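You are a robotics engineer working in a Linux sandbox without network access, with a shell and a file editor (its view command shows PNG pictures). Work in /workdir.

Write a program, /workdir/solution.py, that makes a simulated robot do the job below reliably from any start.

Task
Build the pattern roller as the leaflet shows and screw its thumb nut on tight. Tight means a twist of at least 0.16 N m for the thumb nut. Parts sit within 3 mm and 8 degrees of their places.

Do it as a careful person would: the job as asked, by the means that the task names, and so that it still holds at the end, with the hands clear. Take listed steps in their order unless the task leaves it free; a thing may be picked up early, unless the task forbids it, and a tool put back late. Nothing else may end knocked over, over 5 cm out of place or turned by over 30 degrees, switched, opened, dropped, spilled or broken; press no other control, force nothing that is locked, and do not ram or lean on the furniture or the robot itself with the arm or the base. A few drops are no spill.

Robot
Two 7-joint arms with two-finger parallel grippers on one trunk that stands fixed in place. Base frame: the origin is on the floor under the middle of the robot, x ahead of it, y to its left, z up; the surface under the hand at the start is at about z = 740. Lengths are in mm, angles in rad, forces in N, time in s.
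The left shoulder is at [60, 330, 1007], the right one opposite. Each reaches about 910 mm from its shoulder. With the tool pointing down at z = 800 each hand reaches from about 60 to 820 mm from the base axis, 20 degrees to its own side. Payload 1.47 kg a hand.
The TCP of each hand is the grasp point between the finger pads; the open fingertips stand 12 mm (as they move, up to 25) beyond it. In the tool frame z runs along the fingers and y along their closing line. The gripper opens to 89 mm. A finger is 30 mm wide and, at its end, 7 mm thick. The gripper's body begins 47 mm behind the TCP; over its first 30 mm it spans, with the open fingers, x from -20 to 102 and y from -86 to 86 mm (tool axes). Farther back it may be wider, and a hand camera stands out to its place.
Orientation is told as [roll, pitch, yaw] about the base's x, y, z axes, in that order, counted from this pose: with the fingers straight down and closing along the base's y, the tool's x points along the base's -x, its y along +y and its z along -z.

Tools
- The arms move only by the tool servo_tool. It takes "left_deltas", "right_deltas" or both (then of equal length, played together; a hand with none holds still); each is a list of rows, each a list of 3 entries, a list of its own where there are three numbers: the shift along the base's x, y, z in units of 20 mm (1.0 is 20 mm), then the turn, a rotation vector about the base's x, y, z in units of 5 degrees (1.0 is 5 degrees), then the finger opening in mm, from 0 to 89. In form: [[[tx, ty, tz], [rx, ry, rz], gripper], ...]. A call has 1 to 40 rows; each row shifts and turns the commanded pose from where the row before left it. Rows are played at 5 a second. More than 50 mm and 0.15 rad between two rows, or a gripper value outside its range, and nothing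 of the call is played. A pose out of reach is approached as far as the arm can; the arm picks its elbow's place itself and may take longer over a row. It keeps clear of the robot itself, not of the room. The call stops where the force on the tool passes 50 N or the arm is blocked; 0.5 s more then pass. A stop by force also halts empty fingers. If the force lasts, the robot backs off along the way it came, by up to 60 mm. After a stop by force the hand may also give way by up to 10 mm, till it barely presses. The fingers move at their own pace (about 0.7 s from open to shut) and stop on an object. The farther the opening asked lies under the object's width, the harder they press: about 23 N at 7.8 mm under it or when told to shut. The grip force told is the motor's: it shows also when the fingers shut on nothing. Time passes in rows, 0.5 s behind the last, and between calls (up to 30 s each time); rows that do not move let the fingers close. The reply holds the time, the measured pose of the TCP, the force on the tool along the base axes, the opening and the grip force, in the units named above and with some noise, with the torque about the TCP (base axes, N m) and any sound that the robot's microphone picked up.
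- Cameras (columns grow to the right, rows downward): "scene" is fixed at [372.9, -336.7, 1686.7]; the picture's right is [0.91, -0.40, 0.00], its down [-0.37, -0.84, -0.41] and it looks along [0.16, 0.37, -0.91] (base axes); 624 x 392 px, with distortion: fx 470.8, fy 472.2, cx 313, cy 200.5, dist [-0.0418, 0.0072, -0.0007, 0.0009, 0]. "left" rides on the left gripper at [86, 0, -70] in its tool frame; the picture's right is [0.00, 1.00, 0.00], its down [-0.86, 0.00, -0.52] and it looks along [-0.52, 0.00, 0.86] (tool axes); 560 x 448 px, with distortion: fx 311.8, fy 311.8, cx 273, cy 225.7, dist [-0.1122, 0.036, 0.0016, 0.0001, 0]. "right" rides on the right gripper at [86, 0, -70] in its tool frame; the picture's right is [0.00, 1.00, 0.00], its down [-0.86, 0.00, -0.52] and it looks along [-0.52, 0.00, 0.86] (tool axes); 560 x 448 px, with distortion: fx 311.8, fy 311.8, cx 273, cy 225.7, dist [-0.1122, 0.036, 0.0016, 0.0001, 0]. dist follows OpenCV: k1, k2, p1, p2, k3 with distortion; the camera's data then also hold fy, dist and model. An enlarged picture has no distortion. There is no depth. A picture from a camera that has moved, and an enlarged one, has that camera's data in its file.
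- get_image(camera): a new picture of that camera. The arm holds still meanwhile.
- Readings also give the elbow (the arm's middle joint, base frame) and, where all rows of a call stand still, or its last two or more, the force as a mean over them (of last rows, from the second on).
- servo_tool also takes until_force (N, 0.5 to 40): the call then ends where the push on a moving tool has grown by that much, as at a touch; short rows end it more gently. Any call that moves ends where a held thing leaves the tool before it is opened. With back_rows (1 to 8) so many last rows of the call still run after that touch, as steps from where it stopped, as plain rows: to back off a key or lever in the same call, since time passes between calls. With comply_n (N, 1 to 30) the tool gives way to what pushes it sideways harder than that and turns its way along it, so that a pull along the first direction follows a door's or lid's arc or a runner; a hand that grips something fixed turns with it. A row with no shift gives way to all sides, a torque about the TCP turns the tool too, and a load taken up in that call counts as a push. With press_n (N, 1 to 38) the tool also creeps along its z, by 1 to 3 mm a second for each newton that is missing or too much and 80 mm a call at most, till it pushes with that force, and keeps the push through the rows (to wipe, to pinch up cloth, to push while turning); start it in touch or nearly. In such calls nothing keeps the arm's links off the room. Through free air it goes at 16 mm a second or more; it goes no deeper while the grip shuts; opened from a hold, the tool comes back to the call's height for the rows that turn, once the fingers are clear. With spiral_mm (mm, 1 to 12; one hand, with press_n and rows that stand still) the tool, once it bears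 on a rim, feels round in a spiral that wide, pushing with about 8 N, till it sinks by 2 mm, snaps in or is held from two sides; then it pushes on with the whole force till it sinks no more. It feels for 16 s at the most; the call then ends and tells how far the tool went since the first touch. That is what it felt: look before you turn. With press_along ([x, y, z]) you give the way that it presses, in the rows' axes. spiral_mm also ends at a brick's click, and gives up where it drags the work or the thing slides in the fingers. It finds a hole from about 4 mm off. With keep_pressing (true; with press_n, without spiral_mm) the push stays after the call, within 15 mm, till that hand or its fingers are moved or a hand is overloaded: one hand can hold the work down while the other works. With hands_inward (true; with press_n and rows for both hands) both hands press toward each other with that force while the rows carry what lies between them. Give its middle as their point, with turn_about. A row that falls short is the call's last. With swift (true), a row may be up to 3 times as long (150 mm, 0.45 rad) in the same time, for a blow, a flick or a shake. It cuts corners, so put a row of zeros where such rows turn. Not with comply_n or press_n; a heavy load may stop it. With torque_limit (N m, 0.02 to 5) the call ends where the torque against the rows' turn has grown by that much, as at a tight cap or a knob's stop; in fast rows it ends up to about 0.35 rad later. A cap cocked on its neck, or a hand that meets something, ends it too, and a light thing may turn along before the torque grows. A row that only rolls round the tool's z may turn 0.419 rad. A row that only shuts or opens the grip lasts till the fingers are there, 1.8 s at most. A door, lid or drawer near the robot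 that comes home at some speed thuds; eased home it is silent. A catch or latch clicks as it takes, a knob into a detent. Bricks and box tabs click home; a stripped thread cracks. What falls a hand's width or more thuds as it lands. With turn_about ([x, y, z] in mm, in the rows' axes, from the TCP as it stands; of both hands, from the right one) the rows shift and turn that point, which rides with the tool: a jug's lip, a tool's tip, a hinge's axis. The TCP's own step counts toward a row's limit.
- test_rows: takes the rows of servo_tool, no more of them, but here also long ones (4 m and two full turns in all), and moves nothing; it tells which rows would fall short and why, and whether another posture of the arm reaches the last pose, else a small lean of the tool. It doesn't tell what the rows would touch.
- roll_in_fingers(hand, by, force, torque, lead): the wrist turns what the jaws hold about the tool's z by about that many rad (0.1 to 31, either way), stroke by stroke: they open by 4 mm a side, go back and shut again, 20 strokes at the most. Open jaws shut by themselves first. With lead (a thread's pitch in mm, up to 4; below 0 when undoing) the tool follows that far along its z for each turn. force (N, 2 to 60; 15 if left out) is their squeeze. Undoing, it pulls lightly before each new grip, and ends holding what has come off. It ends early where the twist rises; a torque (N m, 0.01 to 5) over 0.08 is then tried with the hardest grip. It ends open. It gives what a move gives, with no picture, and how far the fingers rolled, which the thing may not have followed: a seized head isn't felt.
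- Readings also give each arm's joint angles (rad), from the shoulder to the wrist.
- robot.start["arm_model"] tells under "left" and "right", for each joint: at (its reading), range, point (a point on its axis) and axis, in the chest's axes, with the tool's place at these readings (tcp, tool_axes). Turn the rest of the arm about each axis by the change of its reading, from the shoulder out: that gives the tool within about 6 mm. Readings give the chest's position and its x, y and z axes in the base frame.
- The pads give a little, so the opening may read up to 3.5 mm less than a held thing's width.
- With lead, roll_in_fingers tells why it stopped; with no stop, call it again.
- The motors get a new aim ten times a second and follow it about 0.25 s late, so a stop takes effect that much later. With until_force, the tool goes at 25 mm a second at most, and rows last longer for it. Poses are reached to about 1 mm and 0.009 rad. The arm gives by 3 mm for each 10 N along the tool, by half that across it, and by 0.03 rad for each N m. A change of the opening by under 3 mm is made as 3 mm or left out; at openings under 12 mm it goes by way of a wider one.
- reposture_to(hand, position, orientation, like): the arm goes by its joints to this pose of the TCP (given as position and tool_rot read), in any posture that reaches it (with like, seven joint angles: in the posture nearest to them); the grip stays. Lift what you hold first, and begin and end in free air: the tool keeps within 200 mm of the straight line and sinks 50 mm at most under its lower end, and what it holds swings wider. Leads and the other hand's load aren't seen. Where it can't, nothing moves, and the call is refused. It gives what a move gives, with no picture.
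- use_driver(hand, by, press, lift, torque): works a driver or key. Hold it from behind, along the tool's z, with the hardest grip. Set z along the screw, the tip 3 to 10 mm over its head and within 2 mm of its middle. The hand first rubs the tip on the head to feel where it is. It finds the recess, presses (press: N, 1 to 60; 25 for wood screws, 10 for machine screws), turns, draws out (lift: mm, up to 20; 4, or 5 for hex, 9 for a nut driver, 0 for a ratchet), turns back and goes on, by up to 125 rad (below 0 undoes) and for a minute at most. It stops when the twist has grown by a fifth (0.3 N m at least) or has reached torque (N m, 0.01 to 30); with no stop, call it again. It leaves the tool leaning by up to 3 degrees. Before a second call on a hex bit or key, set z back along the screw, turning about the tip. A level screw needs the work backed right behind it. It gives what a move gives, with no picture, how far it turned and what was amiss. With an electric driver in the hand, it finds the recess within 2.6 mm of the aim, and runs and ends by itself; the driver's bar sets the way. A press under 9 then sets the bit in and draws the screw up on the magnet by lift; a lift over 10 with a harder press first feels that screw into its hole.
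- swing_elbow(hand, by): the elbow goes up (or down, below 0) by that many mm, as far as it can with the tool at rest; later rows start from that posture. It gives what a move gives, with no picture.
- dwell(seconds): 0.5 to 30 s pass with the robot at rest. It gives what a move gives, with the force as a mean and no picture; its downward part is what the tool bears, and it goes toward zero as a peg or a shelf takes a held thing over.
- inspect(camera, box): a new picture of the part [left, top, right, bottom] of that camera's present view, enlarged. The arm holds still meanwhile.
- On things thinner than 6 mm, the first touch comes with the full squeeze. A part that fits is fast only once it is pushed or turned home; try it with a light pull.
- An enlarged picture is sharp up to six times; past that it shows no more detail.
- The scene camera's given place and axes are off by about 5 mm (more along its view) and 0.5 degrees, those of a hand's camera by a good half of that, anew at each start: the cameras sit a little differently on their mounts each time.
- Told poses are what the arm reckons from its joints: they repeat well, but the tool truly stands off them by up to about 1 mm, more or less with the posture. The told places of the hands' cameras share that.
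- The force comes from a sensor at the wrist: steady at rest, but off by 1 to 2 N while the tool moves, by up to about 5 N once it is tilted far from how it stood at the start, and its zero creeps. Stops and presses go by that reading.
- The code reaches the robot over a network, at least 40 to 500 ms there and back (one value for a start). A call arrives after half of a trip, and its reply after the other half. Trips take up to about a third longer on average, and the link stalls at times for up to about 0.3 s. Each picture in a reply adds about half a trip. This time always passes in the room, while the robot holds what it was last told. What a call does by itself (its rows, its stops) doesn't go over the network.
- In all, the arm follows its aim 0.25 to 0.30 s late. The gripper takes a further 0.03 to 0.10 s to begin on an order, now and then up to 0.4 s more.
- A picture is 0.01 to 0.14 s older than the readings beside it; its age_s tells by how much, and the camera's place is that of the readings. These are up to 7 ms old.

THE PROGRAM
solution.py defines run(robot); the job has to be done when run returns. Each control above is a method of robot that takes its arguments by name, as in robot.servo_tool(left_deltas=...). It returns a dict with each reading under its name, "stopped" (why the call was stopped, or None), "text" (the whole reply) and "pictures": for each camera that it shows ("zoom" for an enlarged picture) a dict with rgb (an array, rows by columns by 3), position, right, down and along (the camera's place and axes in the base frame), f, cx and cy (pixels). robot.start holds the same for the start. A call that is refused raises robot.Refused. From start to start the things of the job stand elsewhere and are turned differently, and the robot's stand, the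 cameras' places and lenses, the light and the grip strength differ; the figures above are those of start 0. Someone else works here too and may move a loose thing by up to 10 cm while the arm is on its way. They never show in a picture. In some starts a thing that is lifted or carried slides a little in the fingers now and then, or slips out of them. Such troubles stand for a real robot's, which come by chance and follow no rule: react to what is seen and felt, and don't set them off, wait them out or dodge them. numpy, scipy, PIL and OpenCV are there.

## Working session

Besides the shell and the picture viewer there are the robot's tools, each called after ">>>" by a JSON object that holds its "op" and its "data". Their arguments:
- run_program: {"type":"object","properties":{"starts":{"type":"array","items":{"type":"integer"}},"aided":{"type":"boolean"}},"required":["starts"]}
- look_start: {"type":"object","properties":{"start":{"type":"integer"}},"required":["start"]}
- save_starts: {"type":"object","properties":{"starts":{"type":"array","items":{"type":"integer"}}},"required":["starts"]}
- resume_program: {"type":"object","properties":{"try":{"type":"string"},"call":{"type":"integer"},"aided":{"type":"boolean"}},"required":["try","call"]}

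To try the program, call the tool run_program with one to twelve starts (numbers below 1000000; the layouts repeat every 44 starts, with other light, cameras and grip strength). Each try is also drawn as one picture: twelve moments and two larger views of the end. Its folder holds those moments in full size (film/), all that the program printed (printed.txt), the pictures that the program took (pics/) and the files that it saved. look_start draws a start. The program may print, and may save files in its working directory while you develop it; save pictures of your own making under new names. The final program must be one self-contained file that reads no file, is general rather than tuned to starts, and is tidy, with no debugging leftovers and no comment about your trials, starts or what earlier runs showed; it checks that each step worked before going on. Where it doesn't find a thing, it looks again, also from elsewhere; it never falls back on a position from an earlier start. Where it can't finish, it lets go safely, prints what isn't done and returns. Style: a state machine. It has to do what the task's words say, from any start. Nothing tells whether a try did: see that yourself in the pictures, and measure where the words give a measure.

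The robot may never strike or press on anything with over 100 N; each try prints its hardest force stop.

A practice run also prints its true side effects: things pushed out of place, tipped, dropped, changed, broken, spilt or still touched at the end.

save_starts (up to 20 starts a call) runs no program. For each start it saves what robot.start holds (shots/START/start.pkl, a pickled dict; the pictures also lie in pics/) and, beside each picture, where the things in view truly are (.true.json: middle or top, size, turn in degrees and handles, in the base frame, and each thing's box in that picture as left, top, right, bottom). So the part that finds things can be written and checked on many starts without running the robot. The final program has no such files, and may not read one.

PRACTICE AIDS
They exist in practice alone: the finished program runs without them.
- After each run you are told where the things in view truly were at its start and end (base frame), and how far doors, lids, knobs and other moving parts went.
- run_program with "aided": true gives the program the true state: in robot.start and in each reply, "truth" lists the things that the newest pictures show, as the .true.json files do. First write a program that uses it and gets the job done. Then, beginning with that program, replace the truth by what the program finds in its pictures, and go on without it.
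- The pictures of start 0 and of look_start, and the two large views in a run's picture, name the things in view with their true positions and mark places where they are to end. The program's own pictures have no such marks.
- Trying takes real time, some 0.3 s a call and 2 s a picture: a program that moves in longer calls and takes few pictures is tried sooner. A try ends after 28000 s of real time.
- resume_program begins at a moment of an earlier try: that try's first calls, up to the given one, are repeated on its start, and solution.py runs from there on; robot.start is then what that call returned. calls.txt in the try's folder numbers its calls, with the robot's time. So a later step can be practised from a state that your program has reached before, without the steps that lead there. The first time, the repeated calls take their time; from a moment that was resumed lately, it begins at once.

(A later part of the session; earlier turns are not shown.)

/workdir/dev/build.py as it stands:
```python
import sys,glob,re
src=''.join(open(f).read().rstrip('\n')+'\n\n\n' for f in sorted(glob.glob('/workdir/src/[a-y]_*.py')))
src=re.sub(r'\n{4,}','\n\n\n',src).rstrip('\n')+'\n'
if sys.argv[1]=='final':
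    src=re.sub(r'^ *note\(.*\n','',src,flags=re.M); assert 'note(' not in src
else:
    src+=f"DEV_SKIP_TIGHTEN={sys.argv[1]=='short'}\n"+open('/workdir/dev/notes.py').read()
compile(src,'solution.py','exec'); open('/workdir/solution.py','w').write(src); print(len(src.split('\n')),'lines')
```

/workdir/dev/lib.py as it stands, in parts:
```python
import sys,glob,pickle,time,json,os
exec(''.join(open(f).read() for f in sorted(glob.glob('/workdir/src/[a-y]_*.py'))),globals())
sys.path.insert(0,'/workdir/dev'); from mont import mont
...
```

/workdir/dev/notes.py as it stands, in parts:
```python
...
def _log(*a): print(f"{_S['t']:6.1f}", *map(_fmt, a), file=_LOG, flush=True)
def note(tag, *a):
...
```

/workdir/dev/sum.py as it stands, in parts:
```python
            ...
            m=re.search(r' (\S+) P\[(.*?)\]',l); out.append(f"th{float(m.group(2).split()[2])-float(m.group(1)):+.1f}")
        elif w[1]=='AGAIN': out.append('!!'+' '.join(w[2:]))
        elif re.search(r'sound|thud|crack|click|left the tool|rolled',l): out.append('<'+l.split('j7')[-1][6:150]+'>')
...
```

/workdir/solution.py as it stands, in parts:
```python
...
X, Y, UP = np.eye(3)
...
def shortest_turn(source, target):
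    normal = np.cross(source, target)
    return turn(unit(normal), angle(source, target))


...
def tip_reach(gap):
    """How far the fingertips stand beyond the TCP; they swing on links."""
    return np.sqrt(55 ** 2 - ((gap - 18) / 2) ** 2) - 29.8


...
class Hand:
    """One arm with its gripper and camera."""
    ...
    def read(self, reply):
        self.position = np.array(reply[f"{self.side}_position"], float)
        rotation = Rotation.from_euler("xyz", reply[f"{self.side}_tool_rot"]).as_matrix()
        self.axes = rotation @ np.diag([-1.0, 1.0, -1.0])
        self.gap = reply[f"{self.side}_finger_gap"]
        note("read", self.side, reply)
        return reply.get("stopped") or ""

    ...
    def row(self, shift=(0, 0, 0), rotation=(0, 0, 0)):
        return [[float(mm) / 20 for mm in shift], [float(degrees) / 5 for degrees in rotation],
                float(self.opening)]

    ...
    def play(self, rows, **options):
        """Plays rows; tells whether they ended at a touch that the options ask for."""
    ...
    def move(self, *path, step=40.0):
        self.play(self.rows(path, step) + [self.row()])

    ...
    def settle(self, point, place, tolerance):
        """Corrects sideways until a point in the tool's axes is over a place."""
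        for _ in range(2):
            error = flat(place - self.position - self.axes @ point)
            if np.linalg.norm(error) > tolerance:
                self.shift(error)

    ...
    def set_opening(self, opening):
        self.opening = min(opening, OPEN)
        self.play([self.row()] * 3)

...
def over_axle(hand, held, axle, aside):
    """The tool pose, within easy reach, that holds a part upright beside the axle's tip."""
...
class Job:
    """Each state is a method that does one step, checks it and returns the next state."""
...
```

>>> {"op": "run_program", "data": {"starts": [3,48,30,26], "aided": false}}

```text
start 3: the program ran to its end; ended at 579 s after 294 calls; force stops 0; side effects: none; picture: runs/013_start3/film.png
truly, at the start (base frame, mm): roller core middle [583.0, 288.0, 799.0], turned 127.0 degrees; blue pattern ring middle [727.0, -81.0, 756.0], turned -80.0 degrees; wooden spacer middle [533.0, -78.0, 753.0], turned 80.0 degrees; black pattern ring middle [651.0, 206.0, 756.0], turned 83.0 degrees; wooden spacer middle [776.0, -178.0, 753.0], turned 57.0 degrees; orange pattern ring middle [625.0, -220.0, 756.0], turned -90.0 degrees; wooden spacer middle [520.0, 98.0, 753.0], turned 16.0 degrees; pink pattern ring middle [746.0, 146.0, 756.0], turned -108.0 degrees; end collar middle [715.0, 220.0, 753.0], turned -90.0 degrees; thumb nut middle [525.0, -4.0, 756.0], turned 42.0 degrees
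truly, at the end (base frame, mm): roller core middle [585.0, 0.0, 804.0], turned 129.0 degrees; blue pattern ring middle [585.0, 0.0, 767.0], turned -81.0 degrees; wooden spacer middle [585.0, 0.0, 801.0], turned 81.0 degrees; black pattern ring middle [585.0, -1.0, 790.0], turned 75.0 degrees; wooden spacer middle [585.0, 0.0, 824.0], turned 23.0 degrees; orange pattern ring middle [585.0, 0.0, 813.0], turned -89.0 degrees; pink pattern ring middle [585.0, -1.0, 835.0], turned -104.0 degrees; end collar middle [585.0, -1.0, 847.0], turned -90.0 degrees; thumb nut middle [584.0, 0.0, 861.0], turned 83.0 degrees
195 the fingers miss it; 196 it keeps moving; 270 it slips out of the fingers; The roller is built and its nut is tightened to 0.22 N m.

start 48: the program ran to its end; ended at 643 s after 321 calls; force stops 0; side effects: none; picture: runs/013_start48/film.png
truly, at the start (base frame, mm): roller core middle [544.0, 304.0, 799.0], turned 154.0 degrees; blue pattern ring middle [698.0, -40.0, 756.0], turned -54.0 degrees; wooden spacer middle [537.0, 115.0, 753.0], turned -162.0 degrees; black pattern ring middle [644.0, 271.0, 756.0], turned -52.0 degrees; wooden spacer middle [791.0, -163.0, 753.0], turned 177.0 degrees; orange pattern ring middle [724.0, -171.0, 756.0], turned 143.0 degrees; wooden spacer middle [726.0, -257.0, 753.0], turned -127.0 degrees; pink pattern ring middle [740.0, 195.0, 756.0], turned 158.0 degrees; end collar middle [652.0, 179.0, 753.0], turned -69.0 degrees; thumb nut middle [507.0, 3.0, 751.0], turned 106.0 degrees
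truly, at the end (base frame, mm): roller core middle [584.0, 50.0, 804.0], turned 160.0 degrees; blue pattern ring middle [584.0, 50.0, 767.0], turned -52.0 degrees; black pattern ring middle [585.0, 50.0, 790.0], turned -44.0 degrees; orange pattern ring middle [585.0, 50.0, 813.0], turned 124.0 degrees; pink pattern ring middle [585.0, 50.0, 835.0], turned 163.0 degrees; end collar middle [585.0, 50.0, 847.0], turned -76.0 degrees; thumb nut middle [584.0, 50.0, 861.0], turned 105.0 degrees
187 it slips out of the fingers; 306 it slips out of the fingers; The roller is built and its nut is tightened to 0.22 N m.

start 30: the program ran to its end; ended at 599 s after 265 calls; force stops 0; side effects: none; picture: runs/013_start30/film.png
truly, at the start (base frame, mm): roller core middle [528.0, 197.0, 799.0], turned -51.0 degrees; blue pattern ring middle [730.0, -113.0, 756.0], turned 94.0 degrees; wooden spacer middle [682.0, -317.0, 753.0], turned 88.0 degrees; black pattern ring middle [579.0, 128.0, 756.0], turned 95.0 degrees; wooden spacer middle [584.0, -131.0, 753.0], turned -127.0 degrees; orange pattern ring middle [706.0, -214.0, 756.0], turned 19.0 degrees; wooden spacer middle [466.0, 20.0, 753.0], turned -16.0 degrees; pink pattern ring middle [702.0, 36.0, 756.0], turned 2.0 degrees; end collar middle [734.0, 150.0, 753.0], turned -88.0 degrees; thumb nut middle [451.0, -40.0, 753.0], turned -82.0 degrees; grey work board middle [605.0, -50.0, 755.0], turned -90.0 degrees; pattern roller frame middle [617.0, -50.0, 807.0], turned -90.0 degrees
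truly, at the end (base frame, mm): roller core middle [535.0, -50.0, 804.0], turned -50.0 degrees; blue pattern ring middle [535.0, -50.0, 767.0], turned 114.0 degrees; black pattern ring middle [535.0, -50.0, 790.0], turned 96.0 degrees; orange pattern ring middle [535.0, -50.0, 813.0], turned 19.0 degrees; pink pattern ring middle [535.0, -50.0, 835.0], turned 3.0 degrees; end collar middle [534.0, -50.0, 847.0], turned -128.0 degrees; thumb nut middle [534.0, -50.0, 861.0], turned 142.0 degrees
407 it can't be grasped straight; The roller is built and its nut is tightened to 0.22 N m.

start 26: the program ran to its end; ended at 575 s after 252 calls; force stops 0; side effects: none; picture: runs/013_start26/film.png
truly, at the start (base frame, mm): roller core middle [531.0, 94.0, 799.0], turned -25.0 degrees; blue pattern ring middle [585.0, -123.0, 756.0], turned -126.0 degrees; wooden spacer middle [704.0, -295.0, 753.0], turned 140.0 degrees; black pattern ring middle [613.0, 130.0, 756.0], turned -163.0 degrees; wooden spacer middle [682.0, -220.0, 753.0], turned 141.0 degrees; orange pattern ring middle [575.0, -220.0, 756.0], turned -90.0 degrees; wooden spacer middle [482.0, -79.0, 753.0], turned 87.0 degrees; pink pattern ring middle [693.0, 118.0, 756.0], turned 115.0 degrees; end collar middle [724.0, 214.0, 753.0], turned -134.0 degrees; thumb nut middle [458.0, -4.0, 752.0], turned 58.0 degrees; grey work board middle [605.0, 0.0, 755.0], turned -90.0 degrees; pattern roller frame middle [617.0, 0.0, 807.0], turned -90.0 degrees
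truly, at the end (base frame, mm): roller core middle [535.0, 0.0, 804.0], turned -19.0 degrees; blue pattern ring middle [535.0, -1.0, 767.0], turned -126.0 degrees; wooden spacer middle [536.0, 0.0, 824.0], turned 147.0 degrees; black pattern ring middle [535.0, 0.0, 790.0], turned -165.0 degrees; orange pattern ring middle [536.0, 0.0, 813.0], turned -89.0 degrees; pink pattern ring middle [535.0, 0.0, 835.0], turned 115.0 degrees; end collar middle [535.0, -1.0, 847.0], turned -114.0 degrees; thumb nut middle [534.0, 0.0, 861.0], turned 49.0 degrees
289 the fingers miss it; 290 it keeps moving; The roller is built and its nut is tightened to 0.22 N m.
```

```bash
cd /workdir; python dev/sum.py runs/013_start*; ls runs/013_start3 | grep -v -E "^[op][0-9]"; grep -E "rolled|twist" runs/013_start*/log.txt | cut -c1-330
```

```text
== runs/013_start26
SURVEY 
  37.4 core L14:.95 Gl(-0,0,0) C:.84/.87 H16:.78/.82(-0.8,-0.8,t0) T:.73 th-2.2 th-0.7 S18:.78/.64(-0.6) 
  102.4 blue L20:.84 Gr(-0,0,0) C:.76/.83 H22:.82/.83(-0.5,-0.6,t0) T:.54 th-1.4 th-0.6 S24:.58/.55(-1.1) 
  137.8 space L26:.91 Gr(-0,0,0) C:.76/.64 H28:.79/.68(-0.5,-0.5,t0) T:.60 th-1.4 th-1.6 S30:.63/.63(-0.7) 
  168.8 black L32:.88 Gl(-0,0,0) C:.75/.78 H34:.80/.64(-0.5,-0.2,t1) T:.54 th-1.4 th-1.3 S36:.56/.52(-0.5) 
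  204.4 space L38:.89 Gr(-0,0,0) C:.82/.72 H40:.77/.59(-0.4,0.1,t1) T:.54 th-1.8 th+0.3 S42:.60/.42(-1.2) 
  241.1 orang L44:.83 Gr(-0,0,0) C:.74/.77 H46:.80/.77(-0.9,-0.6,t0) T:.50 th-2.3 th-0.8 S48:.56/.54(-1.8) 
  272.2 space L50:.90 Gr(-0,0,0) C:.81/.77 !!the fingers miss it 1 
  288.9 space !!it keeps moving 1 
  290.4 space L54:.86 Gr(0,0,0) C:.81/.77 H56:.80/.65(-0.7,-0.2,t0) T:.56 th-3.5 th-0.6 S58:.61/.54(-1.5) 
  320.0 pink L60:.86 Gl(0,0,0) C:.77/.89 H62:.82/.77(-1.1,-0.7,t0) T:.49 th-1.9 th-0.5 S64:.69/.76(-1.7) 
  356.4 end L66:.87 Gl(-20,0,0) C:.89/.95 H68:.84/.78(-0.3,-0.3,t0) T:.51 th-3.4 th-0.6 S70:.85/.79(-1.6) 
  386.0 thumb L72:.78 t50 Gr(0,56,6) C:.77/.85 H74:.74/.73(-0.4,-0.6,t1) T:.45 th+0.0 S76:.83/.77(6.8) TIGHTEN <fingers rolled: 18.326 strokes: 7> <fingers rolled: 18.5 strokes: 7> < fingers rolled: 0.698 strokes: 2 stopped: the twist at the wrist rose to the torque asked for> S77:.75/.49(1.1)
== runs/013_start3
SURVEY 
  33.7 core L14:.96 Gl(0,0,0) C:.84/.89 H16:.75/.79(-0.0,-0.3,t0) T:.55 th-1.8 th-1.1 S18:.77/.59(-0.1) 
  82.0 blue L20:.85 Gr(-0,6,6) C:.82/.85 H22:.84/.74(-0.1,-0.4,t0) T:.55 th-1.2 th-1.8 S24:.61/.60(0.2) 
  115.5 space L26:.93 Gl(0,0,0) C:.89/.90 H28:.80/.61(-0.1,1.0,t2) T:.57 th-1.1 th-1.1 S30:.64/.61(-0.1) 
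  147.5 black L32:.88 Gl(0,0,0) C:.73/.73 H34:.83/.83(-0.5,-0.6,t0) T:.55 th-3.0 th-0.9 S36:.56/.45(0.3) 
  176.4 space L38:.93 Gr(-0,0,0) C:.87/.83 !!the fingers miss it 1 
  194.8 space !!it keeps moving 1 
  196.2 space L42:.91 Gr(-0,0,0) C:.90/.77 H44:.81/.67(-0.2,0.8,t0) T:.54 th-1.2 th-0.9 S46:.67/.65(0.0) 
  224.7 orang L48:.79 Gr(0,0,0) C:.79/.79 H50:.85/.87(-0.0,-0.1,t0) T:.48 th-2.6 th-0.4 S52:.61/.56(-1.2) 
  253.7 space L54:.91 Gr(0,6,6) C:.89/.78 <heard: thud stopped in row 6 (right hand): the held thing left the tool> !!it slips out of the fingers 1 AFTER_SLIP SURVEY 
  299.2 space L69:.93 Gr(0,0,0) C:.86/.85 H71:.83/.71(-0.1,-0.3,t0) T:.57 th-1.8 th-0.3 S73:.62/.53(-0.7) 
  327.7 pink L75:.81 Gl(0,6,6) C:.78/.92 H77:.80/.72(-0.4,-1.1,t1) T:.54 th-1.4 th-1.2 S79:.66/.65(-1.3) 
  360.1 end L81:.92 Gl(-0,0,0) C:.92/.96 H83:.84/.68(0.1,-0.3,t1) T:.61 th-2.0 th-0.8 S85:.82/.81(-1.0) 
  387.1 thumb L87:.91 Gr(-40,20,20) C:.82/.82 H89:.76/.65(-0.2,-1.0,t4) T:.59 th+0.6 S91:.83/.79(6.8) TIGHTEN <fingers rolled: 18.151 strokes: 7> <fingers rolled: 18.85 strokes: 7> <fingers rolled: 0.349 strokes: 2 stopped: the twist at the wrist rose to the torque asked for> S92:.83/.79(1.4)
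== runs/013_start30
SURVEY 
  38.4 core L14:.95 Gl(-0,0,0) C:.69/.83 H16:.76/.82(-0.2,-0.2,t0) T:.63 th-3.3 th-0.1 S18:.76/.55(0.2) 
  103.2 blue L20:.84 Gr(-20,6,6) C:.77/.83 H22:.83/.83(-0.0,-0.1,t0) T:.60 th-1.9 th-0.6 S24:.57/.61(-1.7) 
  140.3 space L26:.93 Gl(0,0,0) C:.91/.77 H28:.83/.72(0.7,0.7,t2) T:.58 th-2.7 th-0.4 S30:.67/.55(0.8) 
  175.5 black L32:.89 Gl(0,0,0) C:.80/.80 H34:.80/.79(-0.3,0.2,t0) T:.63 th-1.9 th-0.9 S36:.55/.48(-1.1) 
  207.3 space L38:.91 Gr(-0,0,0) C:.85/.75 H40:.82/.68(-0.5,0.9,t0) T:.64 th-2.0 th-0.5 S42:.64/.60(-1.1) 
  242.4 orang L44:.82 Gr(-0,0,0) C:.75/.80 H46:.85/.82(0.1,-0.2,t0) T:.54 th-2.3 th-0.2 S48:.60/.58(-1.5) 
  275.5 space L50:.90 Gr(-0,0,0) C:.85/.82 H52:.86/.73(0.1,0.8,t1) T:.56 th-1.6 th-0.0 S54:.62/.53(-1.1) 
  306.9 pink L56:.84 Gl(0,6,6) C:.82/.93 H58:.81/.76(-0.3,0.3,t0) T:.56 th-1.8 th-0.2 S60:.66/.73(-1.6) 
  341.8 end L62:.91 Gl(40,0,0) C:.93/.95 H64:.85/.78(-0.0,0.4,t0) T:.49 th-1.7 th-0.4 S66:.84/.80(-0.3) 
  372.8 thumb L68:.75 t91 Gr(8,55,36) C:.74/.71 SET_DOWN H70:.73/.62(-0.0,-0.9,t36) Gr(-60,36,103) !!it can't be grasped straight 1 
  407.1 thumb L72:.90 Gr(-0,0,0) C:.81/.89 H74:.75/.80(-0.1,0.4,t1) T:.46 th+3.5 th+5.2 th+0.4 S76:.82/.71(7.2) TIGHTEN <fingers rolled: 18.5 strokes: 7> <fingers rolled: 18.5 strokes: 7> < fingers rolled: 0.541 strokes: 2 stopped: the twist at the wrist rose to the torque asked for> S77:.78/.58(1.2)
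== runs/013_start48
SURVEY 
  35.4 core L14:.95 Gl(0,0,0) C:.78/.80 H16:.71/.79(-0.7,-1.4,t0) T:.55 th-1.7 th-0.7 S18:.70/.56(-1.3) 
  99.7 blue L20:.85 Gr(-0,6,6) C:.78/.87 H22:.83/.83(-0.3,-0.3,t0) T:.55 th-1.5 th-1.6 S24:.59/.62(-0.7) 
  135.9 space L26:.92 Gl(-10,0,0) C:.85/.89 H28:.84/.77(-0.4,0.2,t1) T:.50 th-1.5 th-0.9 S30:.66/.60(0.8) 
  172.0 black L32:.83 Gl(0,0,0) C:.72/.75 < stopped in row 4 (left hand): the held thing left the tool> !!it slips out of the fingers 1 AFTER_SLIP SURVEY 
  218.9 black L47:.84 Gl(-0,0,0) C:.73/.76 H49:.77/.81(-0.7,-0.7,t0) T:.48 th-2.7 th-0.4 S51:.51/.42(-1.8) 
  254.1 space L53:.91 Gr(0,0,0) C:.81/.67 H55:.83/.52(0.7,0.8,t1) T:.57 th-2.9 th-0.1 S57:.65/.64(-0.4) 
  288.9 orang L59:.81 Gr(-0,0,0) C:.77/.80 <heard: thud stopped in row 5 (right hand): the held thing left the tool> !!it slips out of the fingers 1 AFTER_SLIP SURVEY 
  338.6 orang L74:.80 Gr(-0,0,0) C:.77/.81 H76:.84/.82(-0.4,-0.1,t0) T:.54 th-1.1 th-0.3 S78:.58/.59(-0.8) 
  369.4 space L80:.90 Gr(10,14,14) C:.86/.77 H82:.76/.61(-0.1,0.7,t1) T:.57 th-1.9 th-0.1 S84:.61/.55(-0.4) 
  399.1 pink L86:.80 Gl(-0,0,0) C:.75/.86 H88:.79/.77(-1.0,-1.0,t0) T:.50 th-3.0 th-0.5 S90:.63/.68(-1.6) 
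  432.8 end L92:.93 Gl(-0,0,0) C:.89/.96 H94:.78/.70(-0.3,-0.5,t0) T:.51 th-1.3 th-0.7 S96:.79/.81(-1.3) 
  460.9 thumb L98:.78 t45 Gl(4,51,6) C:.77/.82 H100:.74/.83(-0.8,-0.7,t1) T:.54 th+3.2 th+4.6 th-0.2 S102:.84/.73(6.9) TIGHTEN < fingers rolled: 18.85 strokes: 7> < fingers rolled: 18.466 strokes: 8 stopped: the twist at the wrist rose to the torque asked for> S103:.79/.56(-0.4)
calls.txt
film
film.png
log.txt
pics
printed.txt
solution.py
runs/013_start26/log.txt: 480.6      r [535.3, 0.6, 886.7] [0.005, -0.011, 0.572] F [-0.4, 0.0, 1.0] Tz 0.01 gap 38.40 0.20 j7 3.05 fingers rolled: 18.326 strokes: 7
runs/013_start26/log.txt: 549.1      r [534.9, 0.6, 884.7] [-0.011, -0.005, 0.913] F [-0.8, -0.5, 0.4] Tz 0.01 gap 38.40 0.10 j7 2.77 fingers rolled: 18.5 strokes: 7
runs/013_start26/log.txt: 570.6      r [534.6, 0.6, 884.6] [0.012, 0.009, -1.999] F [-0.4, -0.3, 0.1] Tz 0.01 gap 38.40 0.10 j7 -0.42 fingers rolled: 0.698 strokes: 2 stopped: the twist at the wrist rose to the torque asked for
runs/013_start3/log.txt: 485.0      r [584.9, -0.5, 886.7] [0.004, -0.011, 0.7] F [0.1, 0.1, 0.6] Tz 0.00 gap 38.50 0.10 j7 2.88 fingers rolled: 18.151 strokes: 7
runs/013_start3/log.txt: 555.1      r [584.5, -0.5, 883.8] [0.009, -0.009, 0.689] F [0.1, 0.8, -0.1] Tz -0.01 gap 38.50 0.00 j7 2.89 fingers rolled: 18.85 strokes: 7
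runs/013_start3/log.txt: 575.2      r [584.6, -0.4, 883.8] [-0.006, 0.007, -2.999] F [0.4, 0.4, 0.1] Tz -0.01 gap 38.50 0.00 j7 0.46 fingers rolled: 0.349 strokes: 2 stopped: the twist at the wrist rose to the torque asked for
runs/013_start30/log.txt: 504.1      r [534.6, -49.9, 886.7] [0.01, -0.005, 0.501] F [0.3, -0.6, 0.2] Tz -0.01 gap 38.40 0.10 j7 3.05 fingers rolled: 18.5 strokes: 7
runs/013_start30/log.txt: 573.6      r [534.7, -50.1, 885.0] [0.004, -0.007, 0.846] F [0.1, -0.4, 0.1] Tz 0.00 gap 38.40 0.10 j7 2.77 fingers rolled: 18.5 strokes: 7
runs/013_start30/log.txt: 594.4      r [534.7, -50.3, 885.2] [-0.007, 0.012, -1.978] F [0.3, -0.4, 0.4] Tz 0.00 gap 38.40 0.10 j7 -0.56 fingers rolled: 0.541 strokes: 2 stopped: the twist at the wrist rose to the torque asked for
runs/013_start48/log.txt: 562.2      l [584.2, 50.5, 886.2] [0.007, 0.005, -0.004] F [-0.1, 0.2, -0.2] Tz 0.01 gap 38.40 0.00 j7 -2.48 fingers rolled: 18.85 strokes: 7
runs/013_start48/log.txt: 638.5      l [584.8, 50.7, 882.7] [0.004, -0.009, 1.037] F [0.0, 0.4, -0.3] Tz 0.01 gap 38.40 0.20 j7 -1.46 fingers rolled: 18.466 strokes: 8 stopped: the twist at the wrist rose to the torque asked for
```

View /workdir/runs/013_start48/film.png

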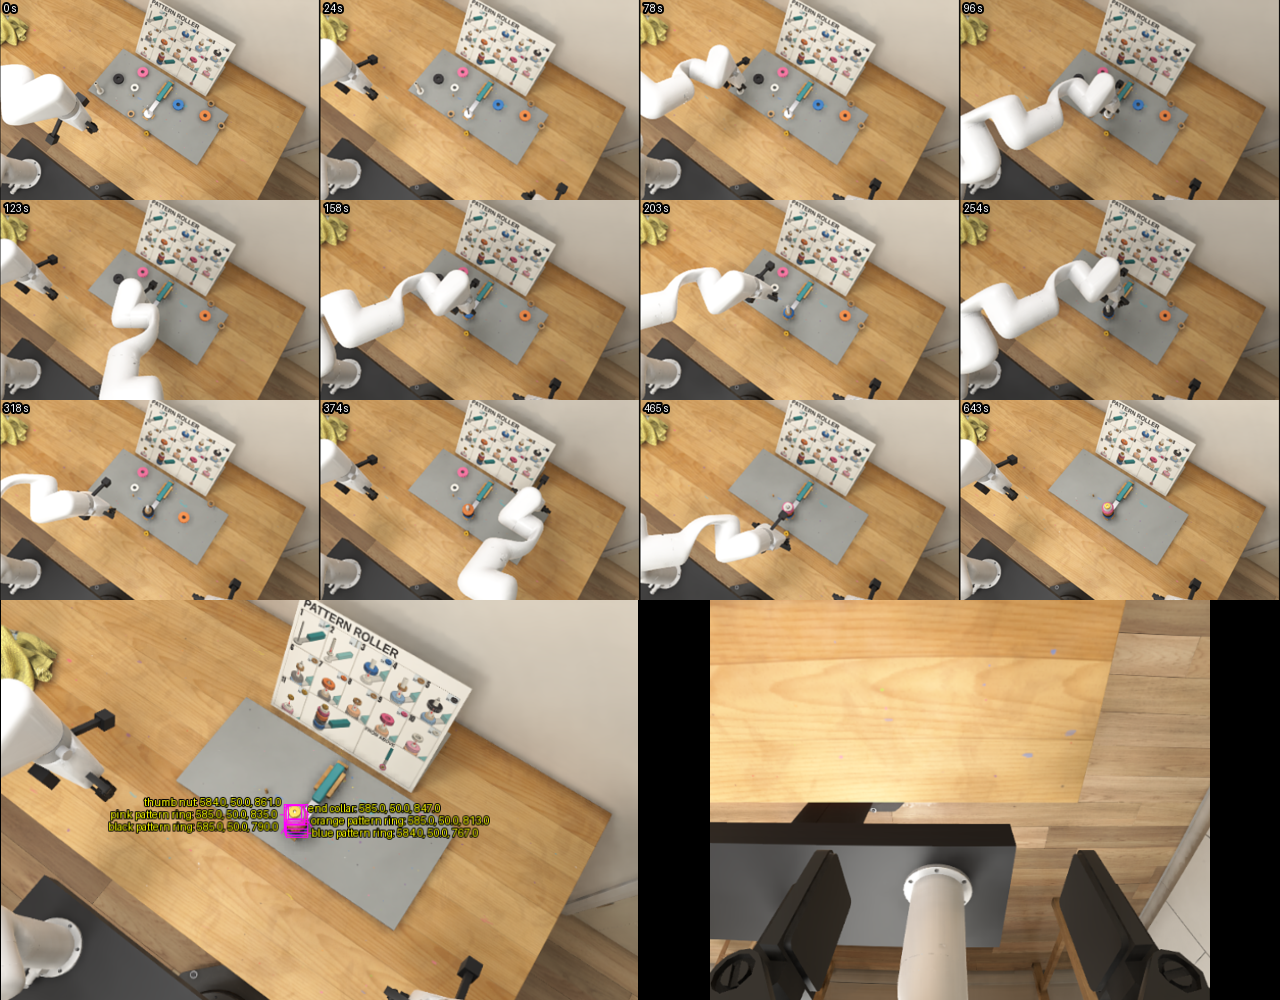

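```bash
cd /workdir; grep -B9 -A6 "left the tool" runs/013_start48/log.txt | cut -c1-200; grep -B7 -A3 "left the tool" runs/013_start3/log.txt | cut -c1-200;  grep -B10 -A14 "fingers miss" runs/013_start3/log.txt | cut -c1-200; grep found runs/013_start48/log.txt runs/013_start3/log.txt | cut -c1-140
```

```text
 174.3 test every row is in reach
 174.3 grasp left [643.87 271.34 772.77] heading 0.00 lean 0.00 skew 0.00 open 65 cost 0.00 stretch 0.79
 179.1      l [644.6, 271.9, 818.2] [0.0, 0.0, 3.138] F [0.3, 0.0, -0.1] Tz 0.00 gap 64.80 0.20 j7 -0.19
 179.1 confirm 33 black ring P[644.   271.08 749.  ]^[-0. -0.]t0 d [ 0.13 -0.26 -0.  ] 0.72 0.75
 179.1 STATE grip black ring cpu 39
 180.8      l [644.3, 271.1, 792.2] [0.0, 0.0, -3.138] F [0.2, 0.0, -0.1] Tz -0.01 gap 64.80 0.10 j7 -0.19
 183.3      l [643.7, 270.4, 772.8] [0.0, 0.0, -3.138] F [-0.1, 0.1, -0.2] Tz -0.01 gap 64.80 0.10 j7 -0.20
 184.8      l [643.7, 270.8, 773.3] [-0.002, 0.0, -3.137] F [-0.2, 1.4, 1.0] Tz 0.00 gap 49.70 22.10 j7 -0.20
 184.8 STATE lift black ring cpu 39
 186.6      l [644.4, 270.7, 798.4] [0.0, 0.0, -3.138] F [-0.2, 0.0, -0.2] Tz -0.01 gap 40.80 0.10 j7 -0.20 stopped in row 4 (left hand): the held thing left the tool
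 186.6 AGAIN it slips out of the fingers 1
 186.6 STATE after_slip black ring cpu 39
 188.1      l [644.2, 270.7, 906.8] [0.0, 0.0, -3.138] F [0.0, 0.1, -0.3] Tz 0.00 gap 40.80 0.00 j7 -0.12
 188.1 STATE survey black ring cpu 39
 190.8      l [356.2, 459.4, 962.2] [0.002, 0.384, -3.142] F [-0.2, -0.1, -0.2] Tz 0.01 gap 88.80 0.00 j7 0.02
 193.2      l [566.2, 460.4, 963.1] [0.002, 0.382, -3.141] F [0.1, 0.1, -0.4] Tz -0.01 gap 88.80 0.00 j7 -0.16
--
 295.9 confirm 60 orange ring P[ 723.64 -170.77  749.  ]^[-0. -0.]t0 d [ 0.32 -0.01 -0.  ] 0.77 0.80
 295.9 STATE grip orange ring cpu 48
 297.6      r [723.4, -170.6, 793.4] [0.0, 0.0, 3.14] F [-0.6, 0.2, 0.3] Tz 0.00 gap 64.80 0.00 j7 0.03
 300.1      r [723.1, -170.4, 772.1] [0.0, 0.0, 3.14] F [-0.6, 0.3, 0.4] Tz 0.00 gap 64.80 0.10 j7 0.03
 301.6      r [723.5, -170.8, 772.5] [0.002, 0.0, 3.14] F [-0.6, 0.1, 0.5] Tz -0.01 gap 49.90 22.70 j7 0.03
 301.6 STATE lift orange ring cpu 48
 303.1      r [723.5, -170.3, 797.4] [0.002, 0.0, 3.14] F [-0.6, 0.3, -0.3] Tz 0.00 gap 49.90 22.20 j7 0.04
 304.7      r [722.8, -170.4, 917.7] [0.0, 0.0, 3.14] F [-0.6, 0.4, 0.0] Tz 0.00 gap 49.90 22.20 j7 0.09
 304.7 STATE align orange ring cpu 48
 306.3      r [617.2, -40.0, 911.0] [0.005, -0.004, -3.14] F [-0.2, 0.0, 0.5] Tz 0.01 gap 40.80 0.10 j7 0.29 heard: thud stopped in row 5 (right hand): the held thing left the tool
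 306.3 AGAIN it slips out of the fingers 1
 306.3 STATE after_slip orange ring cpu 48
 306.3 STATE survey orange ring cpu 48
 309.4      r [379.6, -359.8, 1029.7] [0.0, 0.002, -3.14] F [-0.5, 0.4, 0.2] Tz -0.01 gap 88.30 0.00 j7 0.30
 310.9      l [467.5, 329.5, 963.1] [-0.007, 0.379, 3.14] F [-0.2, 0.2, -0.3] Tz -0.01 gap 88.30 0.00 j7 0.46
 313.2      l [676.1, 330.3, 963.1] [0.003, 0.387, -3.14] F [-0.2, 0.2, -0.2] Tz -0.02 gap 88.30 0.10 j7 -0.33
 261.6      r [774.3, -179.1, 796.4] [-0.002, 0.108, -3.138] F [-0.1, 0.3, 0.7] Tz -0.02 gap 45.50 0.00 j7 0.09
 264.0      r [776.5, -178.6, 776.7] [-0.002, 0.108, -3.138] F [0.1, 0.3, 0.6] Tz -0.01 gap 45.50 0.10 j7 0.09
 265.4      r [777.1, -179.5, 776.5] [-0.002, 0.108, -3.138] F [0.0, 0.5, 0.2] Tz -0.02 gap 32.00 26.00 j7 0.09
 265.4 STATE lift spacer cpu 32
 266.8      r [776.5, -179.0, 801.9] [-0.002, 0.108, -3.138] F [0.2, 0.4, 0.2] Tz -0.02 gap 32.00 25.80 j7 0.10
 268.3      r [764.2, -179.7, 916.7] [-0.002, 0.108, -3.138] F [0.6, 0.4, 0.1] Tz -0.01 gap 32.00 26.00 j7 0.12
 268.3 STATE align spacer cpu 32
 270.0      r [598.2, -40.2, 911.9] [0.0, 0.11, -3.142] F [0.1, -0.2, 0.6] Tz -0.01 gap 21.60 0.10 j7 0.40 heard: thud stopped in row 6 (right hand): the held thing left the tool
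 270.0 AGAIN it slips out of the fingers 1
 270.0 STATE after_slip spacer cpu 32
 270.0 STATE survey spacer cpu 32
 182.4 test every row is in reach
 182.4 grasp right [532.32 -78.3  774.85] heading -0.00 lean 0.00 skew 0.00 open 46 cost 0.00 stretch 0.71
 186.5      r [532.7, -78.6, 820.5] [-0.002, 0.005, 3.14] F [0.2, 0.3, 0.4] Tz -0.01 gap 46.30 0.10 j7 0.40
 186.5 confirm 39 spacer P[532.54 -78.28 749.  ]^[0. 0.]t0 d [ 0.23  0.02 -0.  ] 0.87 0.83
 186.5 STATE grip spacer cpu 25
 188.1      r [531.9, -78.0, 794.4] [0.002, 0.0, -3.14] F [0.2, 0.8, 0.8] Tz -0.01 gap 46.30 0.00 j7 0.39
 190.4      r [532.1, -77.9, 775.0] [0.002, 0.0, -3.14] F [0.1, 0.1, 0.8] Tz -0.01 gap 46.30 0.00 j7 0.38
 191.8      r [532.0, -78.0, 775.0] [0.002, 0.0, -3.14] F [0.1, 0.3, 0.8] Tz -0.01 gap 22.40 0.00 j7 0.38
 193.2      r [532.0, -78.0, 775.0] [0.002, 0.0, -3.14] F [0.1, 0.3, 0.7] Tz 0.00 gap 46.30 0.00 j7 0.38
 194.8      r [532.7, -77.8, 906.8] [0.002, 0.0, -3.14] F [-0.1, 0.4, 0.4] Tz -0.01 gap 46.30 0.10 j7 0.44
 194.8 AGAIN the fingers miss it 1
 194.8 STATE look spacer cpu 25
 196.2      r [467.8, -50.2, 912.4] [-0.002, 0.387, -3.138] F [-0.1, 0.1, 0.4] Tz -0.02 gap 88.90 0.10 j7 1.01
 196.2 found spacer P[ 550.24 -163.78  749.  ]^[0. 0.]t0 0.89
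 196.2 AGAIN it keeps moving 1
 196.2 STATE look spacer cpu 25
 197.9      r [487.2, -135.5, 913.0] [0.007, 0.378, 3.14] F [0.4, 0.4, 0.6] Tz -0.04 gap 88.90 0.10 j7 0.82
 197.9 locate 42 spacer P[ 550.33 -163.85  749.  ]^[ 0. -0.]t0 d [ 0.09 -0.07 -0.  ] 0.91 [31.54  0.39  0.68]
 197.9 STATE approach spacer cpu 25
 197.9 test every row is in reach
 197.9 grasp right [ 550.33 -163.85  774.85] heading -0.00 lean 0.00 skew 0.00 open 46 cost 0.00 stretch 0.68
 201.9      r [549.8, -164.4, 820.3] [-0.002, 0.003, 3.138] F [0.0, 0.3, 0.7] Tz -0.01 gap 46.00 0.00 j7 0.18
 201.9 confirm 43 spacer P[ 550.52 -164.26  749.  ]^[0. 0.]t0 d [ 0.19 -0.41  0.  ] 0.90 0.77
 201.9 STATE grip spacer cpu 27
 203.5      r [550.6, -164.0, 794.9] [-0.004, 0.003, -3.136] F [-0.1, 0.3, 0.5] Tz -0.01 gap 46.00 0.00 j7 0.15
runs/013_start48/log.txt:  35.4 found end collar P[651.44 179.86 749.  ]^[0. 0.]t0 0.94
runs/013_start48/log.txt:  35.4 found spacer P[537.38 115.92 749.  ]^[0. 0.]t0 0.91
runs/013_start48/log.txt:  35.4 found pink ring P[739.44 195.81 749.  ]^[0. 0.]t0 0.90
runs/013_start48/log.txt:  35.4 found blue ring P[697.27 -38.19 749.  ]^[0. 0.]t0 0.89
runs/013_start48/log.txt:  35.4 found orange ring P[ 723.16 -170.19  749.  ]^[0. 0.]t0 0.86
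runs/013_start48/log.txt:  35.4 found spacer P[ 725.1  -256.19  749.  ]^[0. 0.]t0 0.86
runs/013_start48/log.txt:  35.4 found spacer P[ 791.16 -162.25  749.  ]^[0. 0.]t0 0.84
runs/013_start48/log.txt:  35.4 found core P[543.55 303.92 749.  ]^[0. 0.]t0 0.79
runs/013_start48/log.txt:  35.4 found black ring P[643.5  271.86 749.  ]^[0. 0.]t0 0.65
runs/013_start48/log.txt:  35.4 found thumb nut P[510.8    4.97 743.73]^[-32.87   0.  ]t35 0.69
runs/013_start48/log.txt: 218.9 found black ring P[643.5  269.86 749.  ]^[0. 0.]t0 0.75
runs/013_start48/log.txt: 338.6 found orange ring P[661.21 -94.14 749.  ]^[0. 0.]t0 0.86
runs/013_start3/log.txt:  33.7 found spacer P[532.08 -77.78 749.  ]^[0. 0.]t0 0.92
runs/013_start3/log.txt:  33.7 found end collar P[713.44 218.54 749.  ]^[0. 0.]t0 0.91
runs/013_start3/log.txt:  33.7 found spacer P[519.76  98.06 749.  ]^[0. 0.]t0 0.89
runs/013_start3/log.txt:  33.7 found pink ring P[743.6  144.54 749.  ]^[0. 0.]t0 0.88
runs/013_start3/log.txt:  33.7 found blue ring P[726.08 -81.46 749.  ]^[0. 0.]t0 0.87
runs/013_start3/log.txt:  33.7 found spacer P[ 774.24 -177.3   749.  ]^[0. 0.]t0 0.87
runs/013_start3/log.txt:  33.7 found orange ring P[ 624.4  -219.62  749.  ]^[0. 0.]t0 0.86
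runs/013_start3/log.txt:  33.7 found core P[581.29 288.22 749.  ]^[0. 0.]t0 0.85
runs/013_start3/log.txt:  33.7 found thumb nut P[525.92  -3.94 749.  ]^[0. 0.]t0 0.83
runs/013_start3/log.txt:  33.7 found black ring P[649.44 204.38 749.  ]^[0. 0.]t0 0.62
runs/013_start3/log.txt: 196.2 found spacer P[ 550.24 -163.78  749.  ]^[0. 0.]t0 0.89
runs/013_start3/log.txt: 299.2 found spacer P[642.08 -77.62 749.  ]^[0. 0.]t0 0.88
```

```bash
cd /workdir; tail -12 runs/013_start3/calls.txt | cut -c1-250
```

```text
283 418.8 s servo_tool
284 420.4 s servo_tool
285 420.5 s inspect
286 422.2 s servo_tool
287 423.2 s servo_tool
288 424.2 s servo_tool
289 485.0 s roll_in_fingers
290 555.1 s roll_in_fingers
291 575.2 s roll_in_fingers
292 576.5 s servo_tool
293 576.5 s inspect
294 579.0 s reposture_to
```

```bash
cd /workdir; python dev/build.py final; cat >> solution.py <<'E'

def run(robot):
    h = Hand.__new__(Hand); h.robot, h.side, h.opening = robot, "right", 40.0
    h.read(robot.start)
    def nut():
        r = robot.get_image(camera="right")
        return [(t.get("centre"), {k: v for k, v in t.items() if "turn" in k or "yaw" in k}) for t in r["truth"] if "nut" in t["name"]]
    print(nut())
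    axes = shortest_turn(h.axes[:, 2], -UP) @ h.axes
    p = np.array([584.6, -0.4, 857 + tip_reach(26)])
    h.move((np.r_[p[:2], h.position[2]], axes), (p, axes), step=15)
    h.settle(np.zeros(3), p, 0.4)
    h.set_opening(0)
    print(nut())
    for i in range(16):
        h.play([h.row(rotation=(0, 0, -1.0))] + [h.row()] * 2)
        r = robot.dwell(seconds=0.5); h.read(r)
        print(i, "yaw", round(np.degrees(r["right_tool_rot"][2]), 1), "Tz", r["right_ft_torque"][2], "F", r["right_wrist_force"], r["right_finger_force"], nut())
        if abs(r["right_ft_torque"][2]) > 0.33: break
E
```

```text
1516 lines
```

>>> {"op": "resume_program", "data": {"try": "013_start3", "call": 293, "aided": true}}

```text
start 3: the program ran to its end; ended at 611 s after 42 calls; force stops 0; side effects: roller nut is still touched; picture: runs/014_start3/film.png
truly, at the start (base frame, mm): roller core middle [583.0, 288.0, 799.0], turned 127.0 degrees; blue pattern ring middle [727.0, -81.0, 756.0], turned -80.0 degrees; wooden spacer middle [533.0, -78.0, 753.0], turned 80.0 degrees; black pattern ring middle [651.0, 206.0, 756.0], turned 83.0 degrees; wooden spacer middle [776.0, -178.0, 753.0], turned 57.0 degrees; orange pattern ring middle [625.0, -220.0, 756.0], turned -90.0 degrees; wooden spacer middle [520.0, 98.0, 753.0], turned 16.0 degrees; pink pattern ring middle [746.0, 146.0, 756.0], turned -108.0 degrees; end collar middle [715.0, 220.0, 753.0], turned -90.0 degrees; thumb nut middle [525.0, -4.0, 756.0], turned 42.0 degrees
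truly, at the end (base frame, mm): roller core middle [585.0, 0.0, 804.0], turned 128.0 degrees; blue pattern ring middle [585.0, 0.0, 767.0], turned -81.0 degrees; wooden spacer middle [585.0, 1.0, 801.0], turned 80.0 degrees; black pattern ring middle [585.0, 0.0, 790.0], turned 74.0 degrees; wooden spacer middle [585.0, 1.0, 824.0], turned 23.0 degrees; orange pattern ring middle [586.0, 0.0, 813.0], turned -90.0 degrees; wooden spacer middle [585.0, 0.0, 778.0], turned 14.0 degrees; pink pattern ring middle [585.0, 0.0, 835.0], turned -105.0 degrees; end collar middle [585.0, 0.0, 847.0], turned -90.0 degrees; thumb nut middle [585.0, 0.0, 861.0], turned 76.0 degrees; grey work board middle [655.0, 0.0, 755.0], turned -90.0 degrees; pattern roller frame middle [666.0, 0.0, 807.0], turned -90.0 degrees; leaflet middle [915.0, -18.0, 873.0], turned -91.0 degrees
[([584.0, 0.0, 861.0], {'yaw': 83.0})]
[([584.0, 0.0, 861.0], {'yaw': 83.0})]
0 yaw -172.5 Tz 0.15 F [0.5, 0.7, 0.2] 28.3 [([585.0, 0.0, 861.0], {'yaw': 82.0})]
1 yaw -173.2 Tz 0.18 F [0.1, 0.1, 0.3] 27.3 [([585.0, 0.0, 861.0], {'yaw': 82.0})]
2 yaw -174.3 Tz 0.2 F [0.5, 0.2, 0.0] 28.2 [([585.0, 0.0, 861.0], {'yaw': 82.0})]
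3 yaw -175.3 Tz 0.24 F [0.4, 0.1, 0.1] 28.1 [([585.0, 0.0, 861.0], {'yaw': 82.0})]
4 yaw -176.2 Tz 0.23 F [0.4, 0.4, 0.3] 27.9 [([585.0, 0.0, 861.0], {'yaw': 81.0})]
5 yaw -177.4 Tz 0.26 F [0.5, 0.5, 0.3] 27.8 [([585.0, 0.0, 861.0], {'yaw': 80.0})]
6 yaw -178.2 Tz 0.28 F [0.5, 0.4, 0.1] 27.8 [([585.0, 0.0, 861.0], {'yaw': 79.0})]
7 yaw -179.2 Tz 0.28 F [0.6, 0.5, 0.0] 28.2 [([585.0, 0.0, 861.0], {'yaw': 78.0})]
8 yaw 179.7 Tz 0.24 F [0.4, 0.5, 0.3] 27.9 [([585.0, 0.0, 861.0], {'yaw': 77.0})]
9 yaw 178.7 Tz 0.29 F [0.5, 0.5, 0.4] 27.7 [([585.0, 0.0, 861.0], {'yaw': 76.0})]
10 yaw 177.7 Tz 0.29 F [0.4, 0.7, 0.3] 28.6 [([585.0, 0.0, 861.0], {'yaw': 76.0})]
11 yaw 176.8 Tz 0.34 F [0.3, 0.8, 0.2] 28.3 [([585.0, 0.0, 861.0], {'yaw': 76.0})]
```

```bash
cd /workdir; cat > dev/drop.py <<'E'

# ---- development: let parts fall on the way, to practise the recovery
_align = Job.align; _dropped = Counter(); _rng = {}
def _truth(job):
    seen = {}
    for cam in ("scene",):
        r = job.robot.get_image(camera=cam)
        for t in r.get("truth", []):
            if any(w in t["name"] for w in job.part.kind.name.split()[-1:] if w != "ring") or job.part.kind.name.split()[0] in t["name"]:
                _log("TRUTH", t["name"], t.get("centre"), "tilt", t.get("tilt"), "yaw", t.get("yaw"))
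def align(self):
    hand, n = self.hand, len(self.scene.stacked)
    rng = _rng.setdefault(0, np.random.default_rng(int(abs(self.scene.bench.axle[1] * 1000)) + DEV_SEED))
    if _dropped[n] < DEV_DROPS.get(self.part.kind.name, DEV_DROPS["other"]):
        _dropped[n] += 1
        rows = hand.rows([over_axle(hand, self.held, self.scene.bench.axle, self.part.kind.shape.radius + 16)], 40) + [hand.row()]
        k = int(rng.integers(0, len(rows) + 1))
        if k == len(rows):
            hand.play(rows); rows = hand.rows([over_axle(hand, self.held, self.scene.bench.axle, 0)], 15) + [hand.row()]; k = int(rng.integers(0, len(rows)))
        rows = rows[:k] + [[a, b, c + 16] for a, b, c in rows[k:k + 2]]
        _log("DROP at row", k); hand.opening += 16
        hand.play(rows + [hand.row()] * 2)
        self.setbacks.clear(); _S["want"] = True
        raise Slipped
    return _align(self)
Job.align = align
_choose = Job.choose
def choose(self):
    if _S.pop("want", None): _truth(self)
    return _choose(self)
Job.choose = choose
E
cat > dev/build.py <<'E'
import sys,glob,re
src=''.join(open(f).read().rstrip('\n')+'\n\n\n' for f in sorted(glob.glob('/workdir/src/[a-y]_*.py')))
src=re.sub(r'\n{4,}','\n\n\n',src).rstrip('\n')+'\n'
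if sys.argv[1]=='final':
    src=re.sub(r'^ *note\(.*\n','',src,flags=re.M); assert 'note(' not in src
else:
    src+=f"DEV_SKIP_TIGHTEN={sys.argv[1] in ('short','drop')}\n"+open('/workdir/dev/notes.py').read()
    if sys.argv[1]=='drop': src+=f"DEV_SEED={sys.argv[2]}\nDEV_DROPS={sys.argv[3]}\n"+open('/workdir/dev/drop.py').read()
compile(src,'solution.py','exec'); open('/workdir/solution.py','w').write(src); print(len(src.split('\n')),'lines')
E
python - <<'E'
p='/workdir/dev/sum.py'; s=open(p).read()
s=s.replace("        elif w[1]=='AGAIN'","        elif w[1]=='TRUTH': out.append('{'+l.split('[')[1].replace('.0','').replace(',','').split('yaw')[0]+'}')\n        elif w[1]=='AGAIN'")
open(p,'w').write(s)
E
python dev/build.py drop 1 '{"other":1,"thumb nut":5,"core":1}'
```

```text
1606 lines
```

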